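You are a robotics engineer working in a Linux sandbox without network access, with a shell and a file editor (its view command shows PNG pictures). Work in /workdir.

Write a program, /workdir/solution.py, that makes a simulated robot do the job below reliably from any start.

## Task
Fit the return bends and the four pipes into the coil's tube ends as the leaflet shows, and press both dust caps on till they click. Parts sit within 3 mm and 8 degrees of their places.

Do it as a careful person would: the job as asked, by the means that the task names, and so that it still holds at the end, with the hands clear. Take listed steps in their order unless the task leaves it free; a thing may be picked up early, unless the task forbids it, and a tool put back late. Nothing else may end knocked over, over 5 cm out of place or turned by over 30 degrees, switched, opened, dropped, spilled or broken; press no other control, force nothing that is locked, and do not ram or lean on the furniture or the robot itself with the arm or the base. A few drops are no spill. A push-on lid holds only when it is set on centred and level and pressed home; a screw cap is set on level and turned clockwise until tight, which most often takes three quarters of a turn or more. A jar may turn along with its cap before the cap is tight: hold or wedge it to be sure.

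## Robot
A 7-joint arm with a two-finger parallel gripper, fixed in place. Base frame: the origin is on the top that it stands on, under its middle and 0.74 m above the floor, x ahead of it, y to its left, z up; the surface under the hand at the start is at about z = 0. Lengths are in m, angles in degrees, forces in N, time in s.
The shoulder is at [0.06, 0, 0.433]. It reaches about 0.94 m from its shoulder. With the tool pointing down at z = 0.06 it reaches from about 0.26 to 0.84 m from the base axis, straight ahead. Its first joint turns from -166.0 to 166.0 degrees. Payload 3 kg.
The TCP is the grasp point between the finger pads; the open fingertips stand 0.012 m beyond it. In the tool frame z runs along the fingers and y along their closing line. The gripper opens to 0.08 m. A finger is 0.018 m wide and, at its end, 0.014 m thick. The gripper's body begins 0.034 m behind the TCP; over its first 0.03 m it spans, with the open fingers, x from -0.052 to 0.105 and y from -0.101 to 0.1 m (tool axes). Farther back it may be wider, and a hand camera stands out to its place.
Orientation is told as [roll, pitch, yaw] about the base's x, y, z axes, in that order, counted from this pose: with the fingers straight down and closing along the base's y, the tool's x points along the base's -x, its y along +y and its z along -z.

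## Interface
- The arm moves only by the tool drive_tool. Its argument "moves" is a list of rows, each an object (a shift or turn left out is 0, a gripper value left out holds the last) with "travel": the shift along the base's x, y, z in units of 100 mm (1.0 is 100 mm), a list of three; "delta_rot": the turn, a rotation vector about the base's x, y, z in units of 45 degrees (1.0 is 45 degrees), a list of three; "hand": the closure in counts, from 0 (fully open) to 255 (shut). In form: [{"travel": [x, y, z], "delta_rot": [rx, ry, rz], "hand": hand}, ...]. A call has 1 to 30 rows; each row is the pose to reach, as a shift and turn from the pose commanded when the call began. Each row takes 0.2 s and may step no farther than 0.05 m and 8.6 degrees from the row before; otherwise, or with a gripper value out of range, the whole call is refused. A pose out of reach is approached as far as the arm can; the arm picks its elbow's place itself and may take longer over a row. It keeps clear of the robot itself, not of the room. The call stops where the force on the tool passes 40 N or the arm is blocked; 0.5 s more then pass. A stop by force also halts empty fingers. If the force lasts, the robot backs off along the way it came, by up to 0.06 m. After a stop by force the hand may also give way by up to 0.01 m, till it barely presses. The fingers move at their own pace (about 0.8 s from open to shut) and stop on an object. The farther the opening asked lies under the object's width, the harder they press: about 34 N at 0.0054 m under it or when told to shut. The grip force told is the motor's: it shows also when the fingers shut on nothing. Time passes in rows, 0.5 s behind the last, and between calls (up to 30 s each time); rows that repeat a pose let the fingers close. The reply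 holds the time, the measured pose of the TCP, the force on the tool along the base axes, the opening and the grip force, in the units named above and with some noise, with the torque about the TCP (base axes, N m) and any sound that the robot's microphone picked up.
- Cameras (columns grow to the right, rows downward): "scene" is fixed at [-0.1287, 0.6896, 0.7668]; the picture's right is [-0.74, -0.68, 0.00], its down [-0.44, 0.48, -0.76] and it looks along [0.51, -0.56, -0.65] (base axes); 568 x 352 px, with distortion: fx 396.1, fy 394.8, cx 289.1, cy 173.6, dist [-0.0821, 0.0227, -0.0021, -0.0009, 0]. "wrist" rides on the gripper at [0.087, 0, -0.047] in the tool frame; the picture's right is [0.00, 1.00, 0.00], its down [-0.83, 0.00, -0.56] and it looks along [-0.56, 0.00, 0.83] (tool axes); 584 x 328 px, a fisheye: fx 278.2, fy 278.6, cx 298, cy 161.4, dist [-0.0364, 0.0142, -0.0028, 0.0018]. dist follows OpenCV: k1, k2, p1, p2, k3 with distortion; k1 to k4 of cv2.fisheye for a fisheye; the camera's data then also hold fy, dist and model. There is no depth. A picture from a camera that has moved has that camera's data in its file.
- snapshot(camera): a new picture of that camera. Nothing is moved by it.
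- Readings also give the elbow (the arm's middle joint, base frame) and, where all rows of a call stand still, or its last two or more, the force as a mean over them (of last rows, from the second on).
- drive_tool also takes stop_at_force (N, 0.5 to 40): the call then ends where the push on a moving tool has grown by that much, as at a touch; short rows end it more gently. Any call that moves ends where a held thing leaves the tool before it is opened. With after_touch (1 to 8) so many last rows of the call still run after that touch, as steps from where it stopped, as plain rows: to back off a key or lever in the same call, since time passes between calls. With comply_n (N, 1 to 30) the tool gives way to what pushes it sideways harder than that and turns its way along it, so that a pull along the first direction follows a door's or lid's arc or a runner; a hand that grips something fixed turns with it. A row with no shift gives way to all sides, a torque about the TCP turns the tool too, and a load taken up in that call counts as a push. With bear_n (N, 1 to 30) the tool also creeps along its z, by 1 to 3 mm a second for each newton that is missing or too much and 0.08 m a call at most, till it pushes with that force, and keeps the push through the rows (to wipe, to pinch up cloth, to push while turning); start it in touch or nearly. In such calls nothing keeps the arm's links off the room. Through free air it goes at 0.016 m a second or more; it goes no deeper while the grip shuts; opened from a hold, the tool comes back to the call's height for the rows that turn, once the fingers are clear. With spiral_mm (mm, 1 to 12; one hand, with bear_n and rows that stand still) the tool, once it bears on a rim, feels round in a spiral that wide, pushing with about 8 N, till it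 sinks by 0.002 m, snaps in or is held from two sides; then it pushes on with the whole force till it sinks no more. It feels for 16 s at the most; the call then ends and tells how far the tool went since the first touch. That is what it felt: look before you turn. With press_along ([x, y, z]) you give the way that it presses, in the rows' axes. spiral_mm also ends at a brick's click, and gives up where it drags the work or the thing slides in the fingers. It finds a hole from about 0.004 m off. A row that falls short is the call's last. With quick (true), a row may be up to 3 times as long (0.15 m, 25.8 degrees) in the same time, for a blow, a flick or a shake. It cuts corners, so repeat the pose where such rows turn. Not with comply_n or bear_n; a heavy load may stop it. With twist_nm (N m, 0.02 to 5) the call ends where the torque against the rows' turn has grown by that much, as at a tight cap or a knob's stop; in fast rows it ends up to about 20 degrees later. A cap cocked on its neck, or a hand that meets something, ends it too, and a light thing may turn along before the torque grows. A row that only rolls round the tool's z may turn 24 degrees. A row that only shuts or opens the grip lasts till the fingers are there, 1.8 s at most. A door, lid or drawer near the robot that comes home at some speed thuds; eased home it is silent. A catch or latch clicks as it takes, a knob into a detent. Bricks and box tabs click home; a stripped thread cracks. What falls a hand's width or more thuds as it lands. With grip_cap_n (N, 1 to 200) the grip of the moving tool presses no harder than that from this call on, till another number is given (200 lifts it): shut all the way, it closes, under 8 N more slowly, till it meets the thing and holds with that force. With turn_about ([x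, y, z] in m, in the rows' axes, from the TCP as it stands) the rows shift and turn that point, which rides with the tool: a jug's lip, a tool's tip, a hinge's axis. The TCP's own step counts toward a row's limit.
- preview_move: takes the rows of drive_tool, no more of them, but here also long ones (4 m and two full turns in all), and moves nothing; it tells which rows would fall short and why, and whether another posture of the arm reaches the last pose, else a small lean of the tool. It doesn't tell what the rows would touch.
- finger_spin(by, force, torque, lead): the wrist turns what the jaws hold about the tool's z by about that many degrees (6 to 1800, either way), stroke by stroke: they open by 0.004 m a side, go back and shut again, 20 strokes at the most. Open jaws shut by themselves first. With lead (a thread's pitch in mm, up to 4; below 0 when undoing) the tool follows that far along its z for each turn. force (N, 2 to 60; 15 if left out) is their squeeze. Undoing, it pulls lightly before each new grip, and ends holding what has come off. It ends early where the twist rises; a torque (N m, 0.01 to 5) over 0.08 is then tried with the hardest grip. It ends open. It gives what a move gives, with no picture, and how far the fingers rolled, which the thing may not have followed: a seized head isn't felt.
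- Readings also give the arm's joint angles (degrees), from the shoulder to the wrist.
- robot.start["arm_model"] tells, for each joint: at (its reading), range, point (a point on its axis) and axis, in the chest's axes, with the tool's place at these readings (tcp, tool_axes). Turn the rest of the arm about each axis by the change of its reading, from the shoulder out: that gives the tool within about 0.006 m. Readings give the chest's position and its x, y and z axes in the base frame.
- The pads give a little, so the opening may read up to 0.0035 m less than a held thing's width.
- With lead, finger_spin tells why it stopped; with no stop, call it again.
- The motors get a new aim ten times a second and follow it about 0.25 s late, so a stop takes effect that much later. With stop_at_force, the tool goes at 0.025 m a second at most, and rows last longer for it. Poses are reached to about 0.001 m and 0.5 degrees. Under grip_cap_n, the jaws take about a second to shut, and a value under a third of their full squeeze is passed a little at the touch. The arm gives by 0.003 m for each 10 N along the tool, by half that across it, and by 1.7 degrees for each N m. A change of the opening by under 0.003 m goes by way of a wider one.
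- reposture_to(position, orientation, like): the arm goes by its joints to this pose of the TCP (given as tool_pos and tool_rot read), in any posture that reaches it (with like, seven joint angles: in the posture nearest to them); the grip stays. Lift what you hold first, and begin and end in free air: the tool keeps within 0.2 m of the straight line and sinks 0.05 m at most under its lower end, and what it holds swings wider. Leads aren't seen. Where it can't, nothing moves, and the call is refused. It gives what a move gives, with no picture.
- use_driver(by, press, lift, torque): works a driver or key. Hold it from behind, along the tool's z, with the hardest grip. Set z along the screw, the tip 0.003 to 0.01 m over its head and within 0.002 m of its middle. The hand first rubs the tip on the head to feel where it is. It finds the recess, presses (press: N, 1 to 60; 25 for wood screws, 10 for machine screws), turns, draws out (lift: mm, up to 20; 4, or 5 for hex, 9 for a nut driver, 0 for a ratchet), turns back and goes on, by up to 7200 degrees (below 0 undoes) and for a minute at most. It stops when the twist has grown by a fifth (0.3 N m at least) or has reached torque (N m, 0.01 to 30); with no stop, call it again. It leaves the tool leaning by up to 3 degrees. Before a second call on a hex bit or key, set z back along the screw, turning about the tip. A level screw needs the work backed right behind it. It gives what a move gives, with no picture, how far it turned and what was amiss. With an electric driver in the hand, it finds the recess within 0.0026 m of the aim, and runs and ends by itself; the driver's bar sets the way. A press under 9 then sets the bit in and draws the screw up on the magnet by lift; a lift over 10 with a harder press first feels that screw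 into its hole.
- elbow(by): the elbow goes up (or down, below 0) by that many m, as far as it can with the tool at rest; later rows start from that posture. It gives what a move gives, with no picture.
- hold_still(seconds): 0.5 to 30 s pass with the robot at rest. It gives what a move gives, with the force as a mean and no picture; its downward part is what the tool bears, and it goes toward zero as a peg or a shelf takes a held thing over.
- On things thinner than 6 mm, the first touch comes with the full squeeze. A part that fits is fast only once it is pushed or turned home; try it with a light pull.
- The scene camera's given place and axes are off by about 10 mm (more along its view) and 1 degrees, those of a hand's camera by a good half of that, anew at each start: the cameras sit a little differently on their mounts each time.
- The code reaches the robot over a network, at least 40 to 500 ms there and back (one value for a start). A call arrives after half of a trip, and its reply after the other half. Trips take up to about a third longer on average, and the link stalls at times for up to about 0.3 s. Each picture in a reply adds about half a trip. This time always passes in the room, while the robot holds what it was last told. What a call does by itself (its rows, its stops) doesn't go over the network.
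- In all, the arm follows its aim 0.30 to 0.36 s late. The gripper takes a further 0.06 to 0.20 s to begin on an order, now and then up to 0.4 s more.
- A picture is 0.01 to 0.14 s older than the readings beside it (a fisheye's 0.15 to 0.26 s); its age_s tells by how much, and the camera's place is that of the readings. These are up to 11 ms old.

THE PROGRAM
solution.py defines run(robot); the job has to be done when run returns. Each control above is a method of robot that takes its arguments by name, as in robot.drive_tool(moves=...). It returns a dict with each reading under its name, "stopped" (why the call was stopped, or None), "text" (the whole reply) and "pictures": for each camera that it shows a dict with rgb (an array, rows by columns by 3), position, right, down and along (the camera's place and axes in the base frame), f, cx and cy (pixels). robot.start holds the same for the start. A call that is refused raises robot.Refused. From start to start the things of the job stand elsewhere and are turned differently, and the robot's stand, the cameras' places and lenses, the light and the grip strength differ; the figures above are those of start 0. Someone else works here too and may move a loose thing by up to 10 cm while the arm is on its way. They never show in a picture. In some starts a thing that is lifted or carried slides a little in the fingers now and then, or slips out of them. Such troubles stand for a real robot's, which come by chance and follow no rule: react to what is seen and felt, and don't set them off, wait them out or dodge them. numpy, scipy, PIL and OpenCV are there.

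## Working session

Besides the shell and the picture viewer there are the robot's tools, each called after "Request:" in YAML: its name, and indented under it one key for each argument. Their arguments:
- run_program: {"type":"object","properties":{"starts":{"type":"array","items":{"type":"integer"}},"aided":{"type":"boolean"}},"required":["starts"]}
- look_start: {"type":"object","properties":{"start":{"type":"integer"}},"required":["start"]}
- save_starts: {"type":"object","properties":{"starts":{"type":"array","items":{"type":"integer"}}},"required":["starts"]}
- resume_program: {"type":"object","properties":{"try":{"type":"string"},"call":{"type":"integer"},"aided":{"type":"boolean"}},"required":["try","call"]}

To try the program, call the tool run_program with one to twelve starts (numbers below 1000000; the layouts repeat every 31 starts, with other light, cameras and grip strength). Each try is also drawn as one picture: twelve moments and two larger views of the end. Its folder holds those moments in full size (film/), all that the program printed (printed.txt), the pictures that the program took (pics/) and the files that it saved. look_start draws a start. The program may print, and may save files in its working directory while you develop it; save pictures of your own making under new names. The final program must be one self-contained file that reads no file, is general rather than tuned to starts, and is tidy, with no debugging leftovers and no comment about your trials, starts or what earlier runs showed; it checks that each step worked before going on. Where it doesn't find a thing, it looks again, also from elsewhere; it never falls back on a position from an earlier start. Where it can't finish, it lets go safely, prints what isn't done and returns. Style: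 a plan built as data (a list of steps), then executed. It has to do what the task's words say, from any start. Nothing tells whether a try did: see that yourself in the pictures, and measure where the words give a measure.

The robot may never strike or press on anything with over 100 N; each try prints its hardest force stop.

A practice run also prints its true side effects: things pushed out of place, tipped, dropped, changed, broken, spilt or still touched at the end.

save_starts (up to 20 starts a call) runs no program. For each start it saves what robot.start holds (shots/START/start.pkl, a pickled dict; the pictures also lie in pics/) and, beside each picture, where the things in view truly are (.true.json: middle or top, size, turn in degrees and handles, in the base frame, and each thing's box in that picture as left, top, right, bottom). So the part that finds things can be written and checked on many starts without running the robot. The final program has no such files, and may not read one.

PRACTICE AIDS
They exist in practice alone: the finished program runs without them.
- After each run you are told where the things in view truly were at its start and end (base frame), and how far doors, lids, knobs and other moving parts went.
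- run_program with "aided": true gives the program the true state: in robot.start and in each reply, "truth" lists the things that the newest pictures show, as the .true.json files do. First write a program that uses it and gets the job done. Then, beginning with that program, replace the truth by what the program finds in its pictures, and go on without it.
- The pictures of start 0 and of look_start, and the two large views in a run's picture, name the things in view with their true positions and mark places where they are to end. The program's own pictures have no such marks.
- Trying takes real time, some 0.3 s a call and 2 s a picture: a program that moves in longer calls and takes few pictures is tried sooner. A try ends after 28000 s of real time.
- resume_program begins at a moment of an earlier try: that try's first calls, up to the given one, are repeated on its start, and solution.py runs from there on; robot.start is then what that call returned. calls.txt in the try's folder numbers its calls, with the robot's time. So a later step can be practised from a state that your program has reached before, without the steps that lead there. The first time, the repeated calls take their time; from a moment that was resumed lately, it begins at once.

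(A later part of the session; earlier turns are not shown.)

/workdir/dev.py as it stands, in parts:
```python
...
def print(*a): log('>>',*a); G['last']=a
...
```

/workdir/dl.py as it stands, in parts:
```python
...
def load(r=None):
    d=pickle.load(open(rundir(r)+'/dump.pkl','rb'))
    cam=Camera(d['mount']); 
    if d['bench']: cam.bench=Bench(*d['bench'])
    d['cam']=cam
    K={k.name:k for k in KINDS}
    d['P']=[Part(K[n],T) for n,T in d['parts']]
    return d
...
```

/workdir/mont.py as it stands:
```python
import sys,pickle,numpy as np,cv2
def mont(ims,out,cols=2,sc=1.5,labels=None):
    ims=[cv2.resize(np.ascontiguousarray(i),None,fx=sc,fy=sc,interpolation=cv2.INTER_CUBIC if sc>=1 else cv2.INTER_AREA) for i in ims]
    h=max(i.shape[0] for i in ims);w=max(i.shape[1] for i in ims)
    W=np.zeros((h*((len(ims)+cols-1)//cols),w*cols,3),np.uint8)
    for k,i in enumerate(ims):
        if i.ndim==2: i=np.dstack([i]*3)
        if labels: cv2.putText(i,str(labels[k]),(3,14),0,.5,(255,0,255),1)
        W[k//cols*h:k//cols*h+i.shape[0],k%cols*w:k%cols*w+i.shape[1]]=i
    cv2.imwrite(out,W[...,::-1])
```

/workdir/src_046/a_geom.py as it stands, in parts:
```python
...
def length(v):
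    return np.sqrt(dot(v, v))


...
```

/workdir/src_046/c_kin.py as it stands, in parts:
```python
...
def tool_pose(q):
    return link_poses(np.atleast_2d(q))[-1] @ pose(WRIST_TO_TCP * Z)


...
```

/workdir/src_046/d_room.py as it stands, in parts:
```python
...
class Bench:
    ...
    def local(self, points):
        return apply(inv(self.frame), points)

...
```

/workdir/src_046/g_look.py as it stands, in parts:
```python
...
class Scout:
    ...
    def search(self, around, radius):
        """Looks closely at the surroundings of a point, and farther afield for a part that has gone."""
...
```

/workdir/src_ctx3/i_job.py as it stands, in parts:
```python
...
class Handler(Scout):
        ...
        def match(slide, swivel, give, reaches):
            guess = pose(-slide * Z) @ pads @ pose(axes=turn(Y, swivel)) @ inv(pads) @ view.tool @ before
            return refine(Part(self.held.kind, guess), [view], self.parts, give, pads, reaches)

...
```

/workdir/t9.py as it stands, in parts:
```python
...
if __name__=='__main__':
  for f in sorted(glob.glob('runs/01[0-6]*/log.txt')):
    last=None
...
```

```bash
cd /workdir; python3 - <<'E'
import json,glob,numpy as np
for s in (156,160):
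    L=[l.split() for l in open(f'runs/046_start{s}/calls.txt')]
    print(s,''.join({'drive_tool':'d','reposture_to':'R','snapshot':'S','hold_still':'h','preview_move':'p'}.get(l[3],'?')+(f'[{l[0]}]' if int(l[0])%50==0 else '') for l in L[:700] if l[0].isdigit()))
E
head -3 runs/046_start156/calls.txt; ls runs/046_start156 runs/046_start156/film; cat runs/046_start156/pics/005_wrist.json | head -c 600
```

```text
156 dRhSRhSRhSRhSRhSRhSRhSRhSRhSRRhSRRhSRhSRRRhSRhSRhS[50]RRRhSRhSRhSRhSRhSRRpdSddddddddRRpddddddddddRhSRRhS[100]RhSRRpdSdddddRRpddddddddddhSRRpdSddddRRpdddddddddd[150]hSRpdSddddddddRRpdddddddddhSRRpdSddddddddRRpdddddd[200]dddddhSRRpdSdddddddRpddddddddddhSRRpdSdddddddRRdRh[250]SRhSRhSRRRpdSdddddddRpdddddddhSRRpdSddddddRRpddddd[300]dddddddhSRpdSdddddddRRRRdRRRRRhSRhSRhSRRRpdSdddddd[350]ddRdRhSRhSRhSRRRpdSddddRRRRpddddRRRRRdRRhSRhSRRhSR[400]hSRhSRhSRhSRhSRRRhSRRhSRhSRhSRhSRhSRhSRRhSRRhSRhSR[450]RhSRhSRRhSRRRhSRhSRRhSRRpdSddddRRpdddddddddRhSRRhS[500]RhSRRhSRhSRRhSRhSRhSRhSRRhSRhSRRRhSRhSRRRhSRhSRRhS[550]RRRhSRRRhSRhSRhSRRRRRhSRhSRRRhSRRhSRpdSddddddRRpdd[600]dddddddddhSRRpdSddddddddRRRRpdddddddddhSRRhSRhSRhS[650]RhSRRhSRhSRhSRRRhSRhSRRRhSRRhSRRRhSRRRRhSRRhSRhSRh[700]
160 dRhSRhSRhSRhSRhSRhSRhSRRhSRhSRhSRhSRhSRRhSRRRhSRhS[50]RhSRRRhSRhSRRhSRRhSRRpRRhSRhSRRhSRRpdSddddddddRRpd[100]ddddddddRhSRRhSRhSRRRpdSdddddddRRpdddddddddddhSRRp[150]dSddddddddRRpddddddddRRpddddddddddRhSRRhSRRhSdRRRh[200]SRhSRRhSRRpdSdddddddRpddddddddddhSRRhSRRhSRhSdRhSR[250]hSRhSRhSRhSRhSRhSRRhSRhSRRpdSddddddddRRpdddddddddR[300]RhSRhSRRhSRpdSddddddddRRpdddddddddhSRRpdSdddddddRR[350]pddddddddddhSRRpdSddddddddRRpddddddddddhSRRpdSdddd[400]dddRRpddddddddddhSRpdSddddddddRRpddddddddddhSRRRpd[450]SdddddddRRpddddddddddhSRRpdSdddddddRRpdddddddddddh[500]SRRpdSdddddddRRpddddddddRpddddddddddRhSRhSRRhSdRRh[550]SRRhSRhSRpdSddddddddRRpdddddddddddhSRpdSdddddddRpd[600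]ddddddddddhSRRpdSdddddRpdddddddddddhSRRpdSdddddddR[650]pddddddddddddhSRRpdSdddddddRRdRhSRhSRRhSRhSRRhSRRh[700]
1 1.1 s drive_tool
2 3.9 s reposture_to
3 5.0 s hold_still
runs/046_start156:
calls.txt
film
film.png
pics
printed.txt
solution.py

runs/046_start156/film:
00_0s.png
01_50s.png
02_172s.png
03_282s.png
04_554s.png
05_847s.png
06_1157s.png
07_1431s.png
08_1956s.png
09_2413s.png
10_3123s.png
11_3424s.pngcat: runs/046_start156/pics/005_wrist.json: No such file or directory
```

View /workdir/runs/046_start156/film.png

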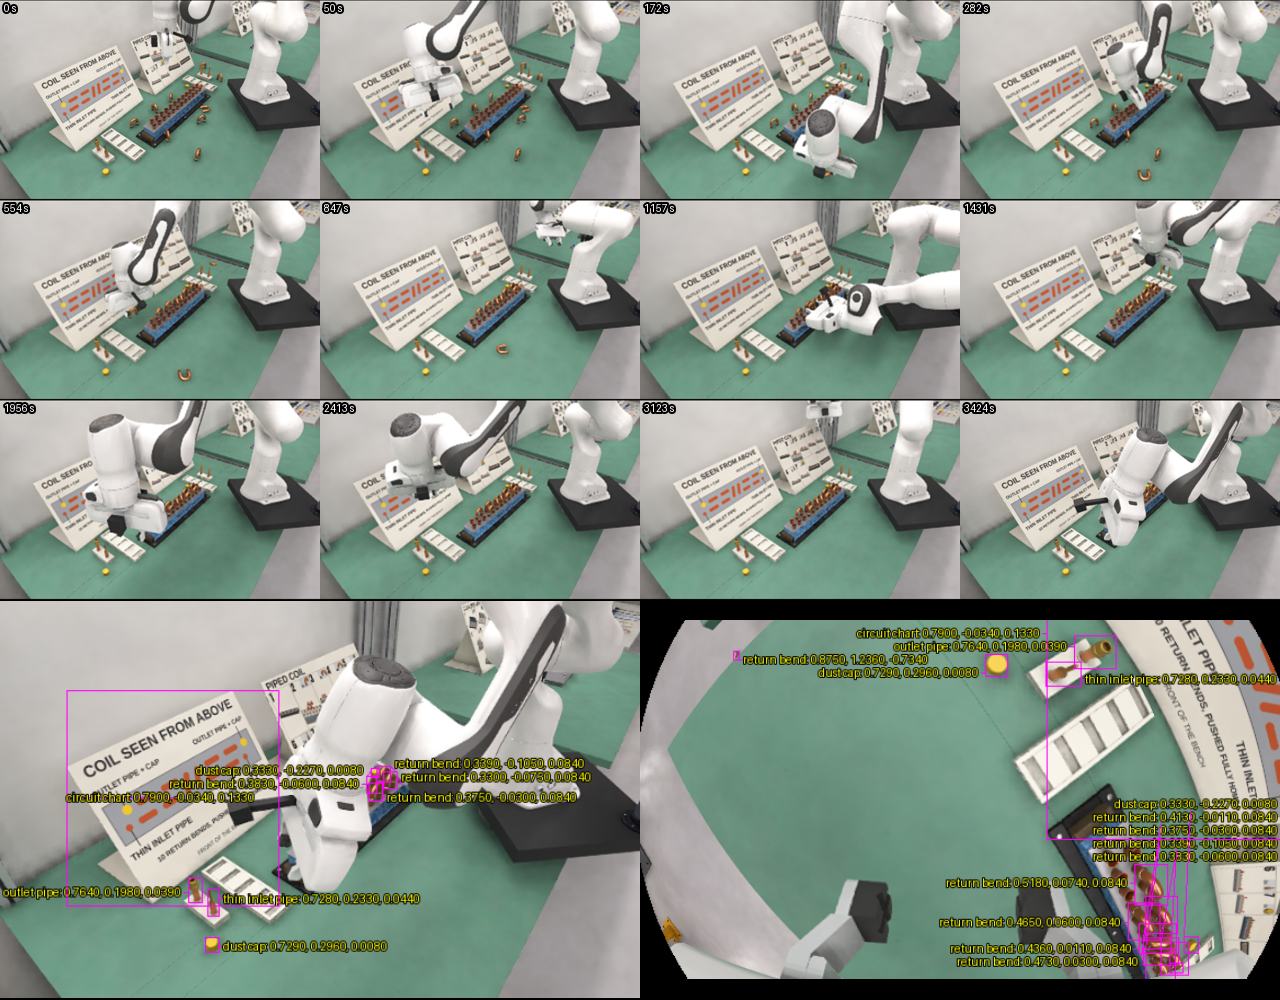

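```bash
cd /workdir; sed -n 372,397p runs/046_start156/calls.txt | tr '\n' ';'; echo; sed -n 660,830p runs/046_start160/calls.txt | grep -n -B6 -A14 preview | cut -d- -f2- | cut -d: -f2- | sed 's/ s / /; s/reposture_to/R/; s/drive_tool/d/' | tr '\n' ';'; echo; python3 - <<'E'
from dl import *
R=[]
for s in (4,9,10,11,22,26):
    d=load('45_%d'%s); Q=d['Q']
    lat=np.median([b[5]-a[5] for a,b in zip(Q,Q[1:]) if b[1]=='hold_still' and b[0]==a[0]+1])
    for a,b in zip(Q,Q[1:]):
        if b[1]=='reposture_to' and a[1]=='reposture_to' and b[0]==a[0]+1:
            P=tool_pose(np.linspace(a[4],b[4],20))[:,:3,3]; L=length(np.diff(P,axis=0)).sum(); dq=np.abs(np.subtract(a[4],b[4]))
            R.append((L,dq.max(),dq.argmax(),b[5]-a[5]-lat+.5,P[:,2].max()))
    print(s,lat)
R=np.array(R); R=R[np.argsort(R[:,0])]
print(R[::max(1,len(R)//40)].round(2))
E
```

```text
372 699.5 s drive_tool;373 702.5 s drive_tool;374 708.9 s reposture_to;375 712.3 s reposture_to;376 715.8 s reposture_to;377 717.8 s reposture_to;378 717.9 s preview_move;379 720.5 s drive_tool;380 722.2 s drive_tool;381 724.4 s drive_tool;382 727.5 s drive_tool;383 735.7 s reposture_to;384 737.2 s reposture_to;385 738.9 s reposture_to;386 743.6 s reposture_to;387 745.4 s reposture_to;388 746.7 s drive_tool;389 748.4 s reposture_to;390 750.7 s reposture_to;391 751.8 s hold_still;392 752.0 s snapshot;393 754.7 s reposture_to;394 755.7 s hold_still;395 755.8 s snapshot;396 757.8 s reposture_to;397 761.5 s reposture_to;
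662 1233.6 d;663 1237.2 d;664 1238.3 hold_still;665 1238.5 snapshot;666 1245.0 R;667 1246.6 R;668 1246.8 preview_move;669 1248.0 d;670 1248.2 snapshot;671 1250.4 d;672 1251.6 d;673 1252.8 d;674 1255.8 d;675 1257.1 d;676 1258.7 d;677 1261.7 d;678 1264.1 R;679 1265.0 R;680 1266.8 d;681 1269.0 R;682 1270.2 hold_still;-;697 1291.3 snapshot;698 1295.0 R;699 1298.5 R;700 1299.6 hold_still;701 1299.8 snapshot;702 1312.0 R;703 1312.2 preview_move;704 1313.8 d;705 1313.9 snapshot;706 1316.2 d;707 1317.4 d;708 1318.6 d;709 1321.6 d;710 1322.8 d;711 1324.0 d;712 1326.3 d;713 1329.4 d;714 1331.3 R;715 1333.3 R;716 1335.1 d;717 1338.2 R;-;797 1467.9 hold_still;798 1468.0 snapshot;799 1474.5 R;800 1475.7 hold_still;801 1475.9 snapshot;802 1482.3 R;803 1482.5 preview_move;804 1483.9 d;805 1484.1 snapshot;806 1486.3 d;807 1487.6 d;808 1488.8 d;809 1491.8 d;810 1493.0 d;811 1494.2 d;812 1496.0 d;813 1499.1 d;814 1501.6 R;815 1503.8 R;816 1505.5 R;817 1505.7 preview_move;818 1508.3 d;819 1509.6 d;820 1510.8 d;821 1512.6 d;822 1513.8 d;823 1516.8 d;824 1518.4 d;825 1520.0 d;826 1521.1 d;827 1522.9 d;828 1526.5 d;829 1527.7 hold_still;830 1527.8 snapshot;
4 1.2000000000000028
9 1.1999999999999886
10 1.099999999999909
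11 1.2000000000000455
22 1.2999999999999972
26 1.0999999999999943
[[  0.02  91.3    6.     2.5    0.22]
 [  0.03  21.8    6.     0.9    0.19]
 [  0.04  16.8    2.     0.8    0.2 ]
 [  0.05  20.6    0.     1.     0.15]
 [  0.05  14.4    6.     0.7    0.16]
 [  0.06  58.7    6.     1.7    0.14]
 [  0.06  10.1    3.     0.6    0.21]
 [  0.07  62.8    0.     2.1    0.17]
 [  0.08  72.1    6.     2.     0.13]
 [  0.08  43.9    0.     1.6    0.24]
 [  0.08  53.1    6.     1.6    0.2 ]
 [  0.09  21.5    6.     0.9    0.16]
 [  0.1   21.7    6.     0.9    0.22]
 [  0.1   68.9    6.     2.     0.15]
 [  0.11  38.7    0.     1.4    0.13]
 [  0.11  82.6    6.     2.2    0.23]
 [  0.12  25.8    6.     1.     0.16]
 [  0.13  28.9    5.     0.9    0.15]
 [  0.13  13.9    3.     0.6    0.21]
 [  0.14  43.7    4.     1.5    0.1 ]
 [  0.14  14.8    4.     0.8    0.17]
 [  0.15  68.8    4.     2.     0.18]
 [  0.16  87.6    0.     2.8    0.19]
 [  0.17  47.5    0.     1.6    0.19]
 [  0.17  42.9    6.     1.4    0.22]
 [  0.18  33.1    6.     1.1    0.23]
 [  0.19  23.     0.     1.1    0.19]
 [  0.19  21.2    1.     0.9    0.28]
 [  0.21  42.4    2.     1.5    0.18]
 [  0.23  33.     1.     1.3    0.25]
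 [  0.24  95.6    6.     2.6    0.19]
 [  0.25  17.4    6.     1.     0.29]
 [  0.27 157.1    6.     4.     0.19]
 [  0.3   78.9    5.     3.4    0.34]
 [  0.32  38.7    3.     1.3    0.21]
 [  0.34  89.     6.     2.8    0.29]
 [  0.35  42.8    6.     1.3    0.19]
 [  0.38  36.5    0.     1.3    0.41]
 [  0.4   42.1    1.     1.6    0.45]
 [  0.43  41.8    2.     1.5    0.26]
 [  0.48  49.4    6.     1.7    0.19]
 [  0.53  83.7    0.     2.5    0.23]
 [  0.62  63.4    0.     2.6    0.52]]
```

```bash
cd /workdir; cat > slips.py <<'E'
from dl import *
import re
C=[]
for R in ('028','035','040','045'):
  for f in sorted(glob.glob(f'runs/{R}_*')):
    L=open(f+'/log.txt').read().splitlines(); d=load(f); b=d['cam'].bench; Q=d['Q']
    bare=b.local(b.bare)
    for i,l in enumerate(L):
        if 'left the tool' in l:
            c,p=map(int,re.search(r'c(\d+) p(\d+)',l).groups()); k=[x[0] for x in Q].index(c); T=tool_pose(np.array(Q[k][4]))[0]; T0=tool_pose(np.array(Q[k-1][4]))[0]
            before=[s for s in d['stock'] if s[0]<=p][-1][3]; new=[]
            for s in [s for s in d['stock'] if s[0]>p][:4]:
                new=[(n,t) for n,t,pl in s[3] if not pl and all(length(t[:3,3]-u[:3,3])>.004 for _,u,_ in before)]
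                if new: break
            print(f[5:],l.split('. ')[1][:6],'from',b.local(T0[:3,3]).round(2),'at',b.local(T[:3,3]).round(2),[(n[:6],b.local(t[:3,3])[:2].round(2).tolist(),'%.2f'%length((t-T)[:2,3])) for n,t in new])
    for i,l in enumerate(L):
        if ' == ' in l and 'DRAG' not in l:
            c=int(re.search(r'c(\d+)',l).group(1)); S=[x for x in Q if x[0]>c]; s=''.join(x[1][0] for x in S); m=re.match(r'r+d{6,}(r+)d',s)
            if m:
                q=np.array([x[4] for x in S[m.start(1)-1:m.end(1)]]); P=b.local(tool_pose(np.concatenate([np.linspace(u,v,10) for u,v in zip(q,q[1:])]))[:,:3,3])
                C.append((P[:,2].max(),P[:,0].min(),abs(P[:,1]).max(),length(np.diff(P,axis=0)).sum(),length(P[0]-P[-1]),len(q)-1,P[0,2],P[-1,2]))
print(bare.min(0),bare.max(0))
C=np.array(C); print(len(C)); print(np.percentile(C,[2,10,25,50,75,90,98,100],axis=0).round(2))
E
python3 slips.py; python3 - <<'E'
from mont import mont
import cv2,glob
L=[l.split() for l in open('runs/046_start165/calls.txt')]
print(''.join({'drive_tool':'d','reposture_to':'R','snapshot':'S','hold_still':'h','preview_move':'p'}.get(l[3],'?')+(f'[{l[0]}]' if int(l[0])%10==0 else '') for l in L[50:130] if l[0].isdigit()))
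fs=sorted(glob.glob('runs/046_start165/pics/*_wrist.png'),key=lambda f:int(f.split('/')[-1].split('_')[0]))
print([f.split('/')[-1][:4] for f in fs[:36]],len(fs))
E
```

```text
028_start65 repost from [0.12 0.04 0.09] at [ 0.02 -0.07  0.16] [('return', [0.14, -0.12], '0.13')]
028_start87 repost from [ 0.05 -0.38  0.1 ] at [ 0.13 -0.05  0.18] [('thin i', [0.11, -0.28], '0.24')]
035_start105 repost from [ 0.17 -0.23  0.09] at [ 0.13 -0.16  0.16] [('return', [0.16, -0.21], '0.06')]
035_start105 repost from [ 0.09 -0.19  0.09] at [ 0.12 -0.02  0.16] [('return', [0.08, -0.07], '0.06')]
035_start105 drive_ from [ 0.09 -0.09  0.02] at [ 0.09 -0.09  0.03] [('return', [0.09, -0.06], '0.02')]
035_start106 repost from [0.08 0.08 0.09] at [ 0.09 -0.01  0.14] [('return', [0.14, 0.02], '0.06')]
035_start106 repost from [-0.19 -0.21  0.09] at [ 0.02 -0.19  0.32] [('return', [-0.21, -0.1], '0.25')]
035_start115 repost from [ 0.06 -0.    0.1 ] at [0.06 0.13 0.33] [('return', [0.13, 0.14], '0.07')]
035_start115 drive_ from [-0.2   0.08  0.03] at [-0.2   0.07  0.09] [('return', [-0.22, -0.09], '0.17')]
035_start115 drive_ from [0.05 0.38 0.05] at [0.05 0.38 0.1 ] [('thin i', [0.05, 0.37], '0.01')]
040_start107 drive_ from [-0.05 -0.12  0.05] at [-0.05 -0.12  0.06] [('return', [-0.11, -0.16], '0.07')]
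040_start138 drive_ from [-0.05 -0.12  0.05] at [-0.05 -0.12  0.06] [('return', [-0.06, -0.14], '0.02')]
040_start138 drive_ from [ 0.1  -0.18  0.01] at [ 0.1  -0.18  0.01] [('return', [0.1, -0.13], '0.04')]
040_start154 repost from [0.03 0.28 0.41] at [0.02 0.14 0.19] [('return', [0.18, -0.23], '0.40')]
045_start17 drive_ from [0.15 0.34 0.02] at [0.14 0.34 0.08] [('dust c', [0.1, 0.35], '0.05')]
045_start17 drive_ from [0.09 0.34 0.02] at [0.1  0.34 0.06] [('dust c', [0.1, 0.34], '0.00')]
045_start17 repost from [0.13 0.07 0.19] at [ 0.03 -0.1   0.2 ] [('thin i', [0.2, 0.17], '0.33')]
045_start17 repost from [0.03 0.31 0.33] at [-0.18  0.18  0.07] [('thin i', [-0.2, 0.18], '0.02')]
045_start22 drive_ from [ 0.06 -0.44  0.04] at [ 0.06 -0.44  0.08] [('return', [0.07, -0.44], '0.01')]
045_start44 repost from [0.08 0.08 0.09] at [ 0.06 -0.02  0.2 ] [('return', [0.16, 0.23], '0.27')]
045_start45 repost from [0.11 0.15 0.3 ] at [-0.21  0.26  0.09] [('return', [0.12, -0.49], '0.82')]
[-0.382 -0.8    0.   ] [0.446 0.796 0.   ]
720
[[ 0.13 -0.22  0.06  0.14  0.1   1.    0.07  0.07]
 [ 0.16 -0.2   0.12  0.2   0.15  1.    0.07  0.14]
 [ 0.17 -0.13  0.17  0.26  0.21  2.    0.08  0.16]
 [ 0.2  -0.01  0.32  0.41  0.3   2.    0.1   0.16]
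 [ 0.24  0.01  0.38  0.66  0.44  2.    0.11  0.17]
 [ 0.34  0.01  0.47  0.85  0.57  3.    0.11  0.19]
 [ 0.49  0.02  0.52  1.17  0.63  4.    0.15  0.2 ]
 [ 0.65  0.13  0.6   1.64  0.72  8.    0.18  0.32]]
SRhSRRhSRh[60]SRRhSRRpdS[70]dddddddddd[80]RhSRhSRRhS[90]RhSRhSRhSR[100]hSRhSRRhSR[110]hSRhSRhSRR[120]RhSRRRhSRh[130]
['000_', '004_', '008_', '012_', '015_', '020_', '024_', '028_', '032_', '037_', '041_', '046_', '049_', '053_', '059_', '063_', '067_', '072_', '076_', '081_', '087_', '103_', '107_', '111_', '115_', '118_', '122_', '125_', '129_', '133_', '137_', '140_', '143_', '149_', '155_', '158_'] 491
```

```bash
cd /workdir; cat > snaps.py <<'E'
# snaps.py RUN_start lo hi : montage of the snapshots between those calls
from mont import mont
import cv2,glob,sys,json,numpy as np
r=sys.argv[1]; lo,hi=map(int,sys.argv[2:4])
C=[int(l.split()[0]) for l in open(f'runs/{r}/calls.txt') if 'snapshot' in l]
fs=sorted(glob.glob(f'runs/{r}/pics/*_wrist.png'),key=lambda f:int(f.split('/')[-1].split('_')[0]))[1:]
sel=[(c,f) for c,f in zip(C,fs) if lo<=c<=hi]
for c,f in sel: j=json.load(open(f[:-3]+'json')); print(c,np.round(j['position'],3),np.round(j['along'],2))
mont([cv2.imread(f)[...,::-1].copy() for c,f in sel],sys.argv[4],3,0.9,[str(c) for c,f in sel])
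E
python3 snaps.py 046_start160 680 725 pics/a.png; python3 snaps.py 046_start165 60 100 pics/b.png
```

```text
683 [ 0.361 -0.249  0.248] [ 0.29  0.42 -0.86]
686 [ 0.428 -0.216  0.262] [-0.01  0.59 -0.81]
690 [0.486 0.032 0.237] [-0.39  0.09 -0.92]
693 [ 0.487 -0.053  0.171] [ 0.08  0.74 -0.67]
697 [0.537 0.178 0.174] [-0.4  -0.44 -0.8 ]
701 [0.405 0.114 0.141] [ 0.76 -0.16 -0.63]
705 [0.395 0.076 0.11 ] [ 0.65 -0.   -0.76]
719 [ 0.36  -0.21   0.252] [ 0.22 -0.28 -0.93]
723 [ 0.539 -0.134  0.265] [-0.18 -0.48 -0.86]
61 [0.213 0.041 0.222] [-0.02  0.27 -0.96]
65 [0.296 0.168 0.152] [-0.76 -0.15 -0.63]
70 [0.15  0.12  0.207] [-0.09 -0.02 -1.  ]
83 [0.257 0.032 0.243] [ 0.03  0.31 -0.95]
86 [0.322 0.096 0.183] [-0.77  0.21 -0.61]
90 [0.302 0.205 0.192] [-0.51 -0.5  -0.7 ]
93 [0.153 0.419 0.217] [-0.27 -0.51 -0.82]
96 [0.292 0.367 0.217] [-0.18 -0.78 -0.6 ]
99 [0.384 0.115 0.2  ] [-0.63 -0.43 -0.64]
```

View /workdir/pics/a.png

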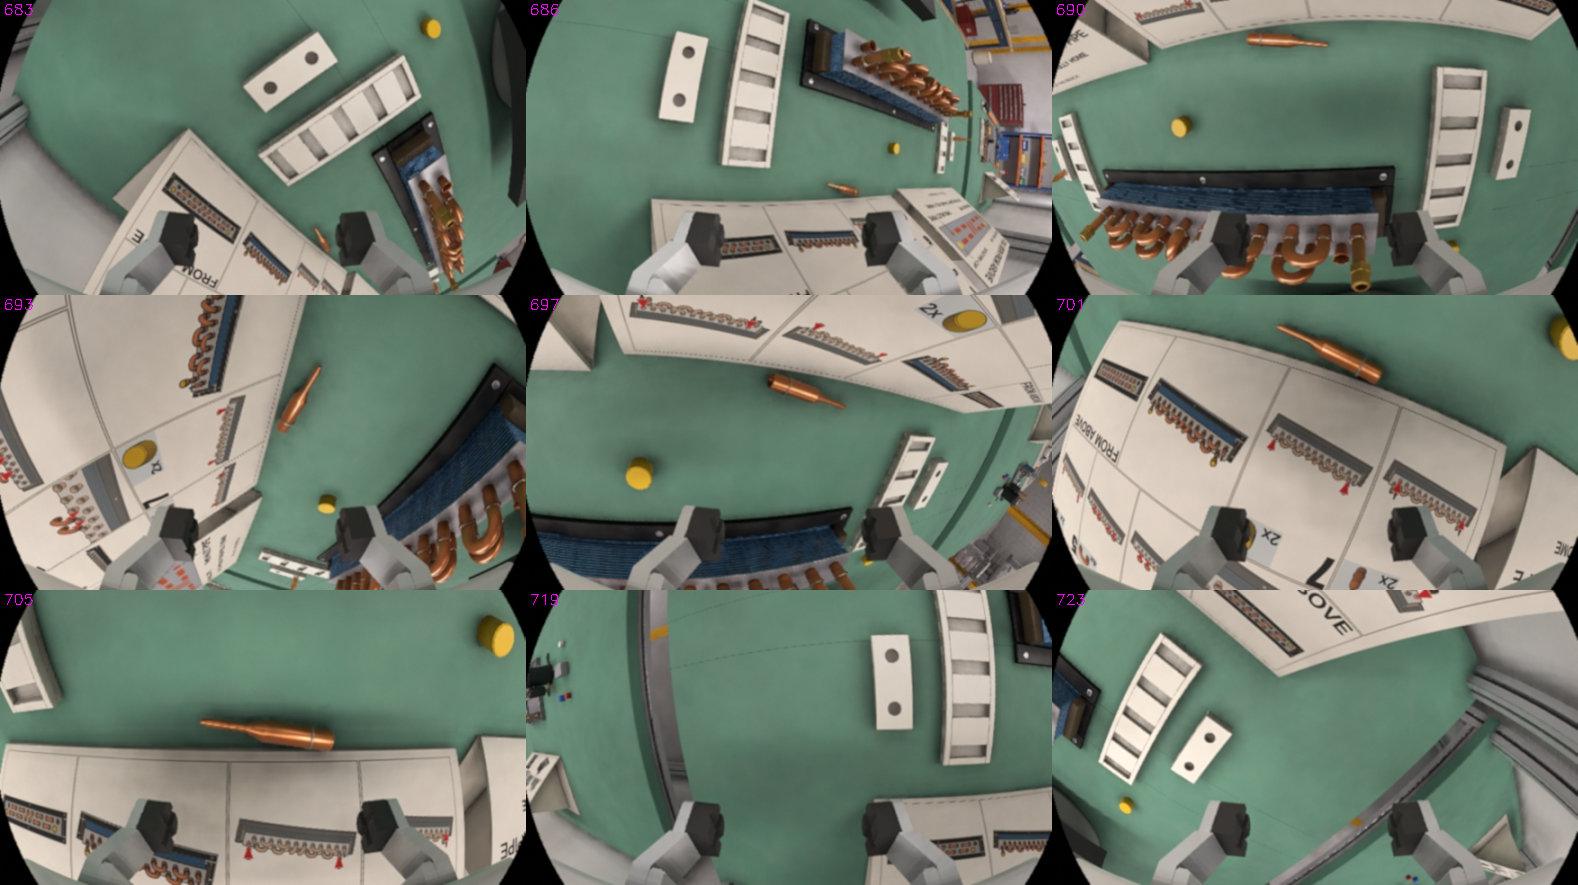

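View /workdir/pics/b.png

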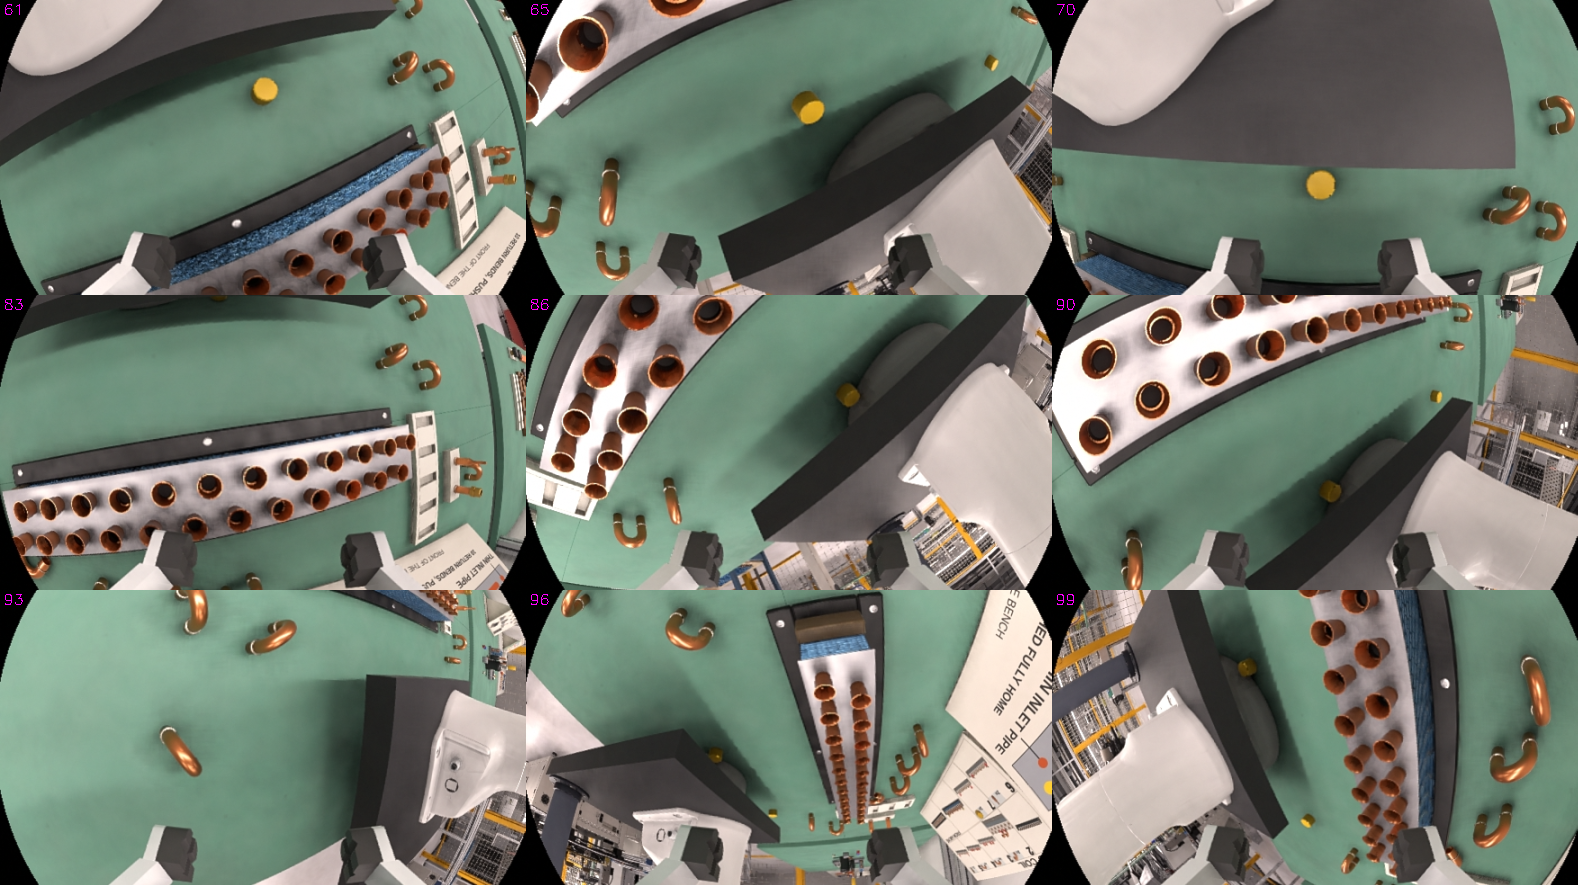

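```bash
cd /workdir; ls; wc -l src/*
```

```text
br.sh
brief.py
build.sh
cal0.pkl
cam.py
caps.pkl
capset.py
capv.py
cv.py
dev.py
dev_c.py
dev_d.py
dev_e.py
dev_inj.py
dev_n.py
dev_r.py
dev_survey.py
dev_x.py
dl.py
drag_39.pkl
drag_43.pkl
e1.py
e2.py
e3.py
ed.py
hard.py
hv.py
last.sh
lay.py
m1.py
m2.py
m3.py
m4.py
m5.py
mc.py
mkres.py
mont.py
o1.txt
o2.txt
off.py
offv.py
pics
pv.py
runs
shots
slips.py
snaps.py
sol.py
solution.py
src
src_019
src_025
src_028
src_030
src_035
src_036
src_040
src_045
src_046
src_ctx3
start0
t1.py
t14.py
t14b.py
t14c.py
t14d.py
t14e.py
t2.py
t3.py
t8.py
t9.py
tab.py
v0.py
why.py
wide.py
xlib.py
xlib2.py
xlib3.py
   92 src/a_geom.py
  209 src/b_model.py
  167 src/c_kin.py
  207 src/d_room.py
  396 src/e_vision.py
  127 src/f_arm.py
  199 src/g_look.py
  244 src/h_plan.py
  331 src/i_job.py
 1972 total
```

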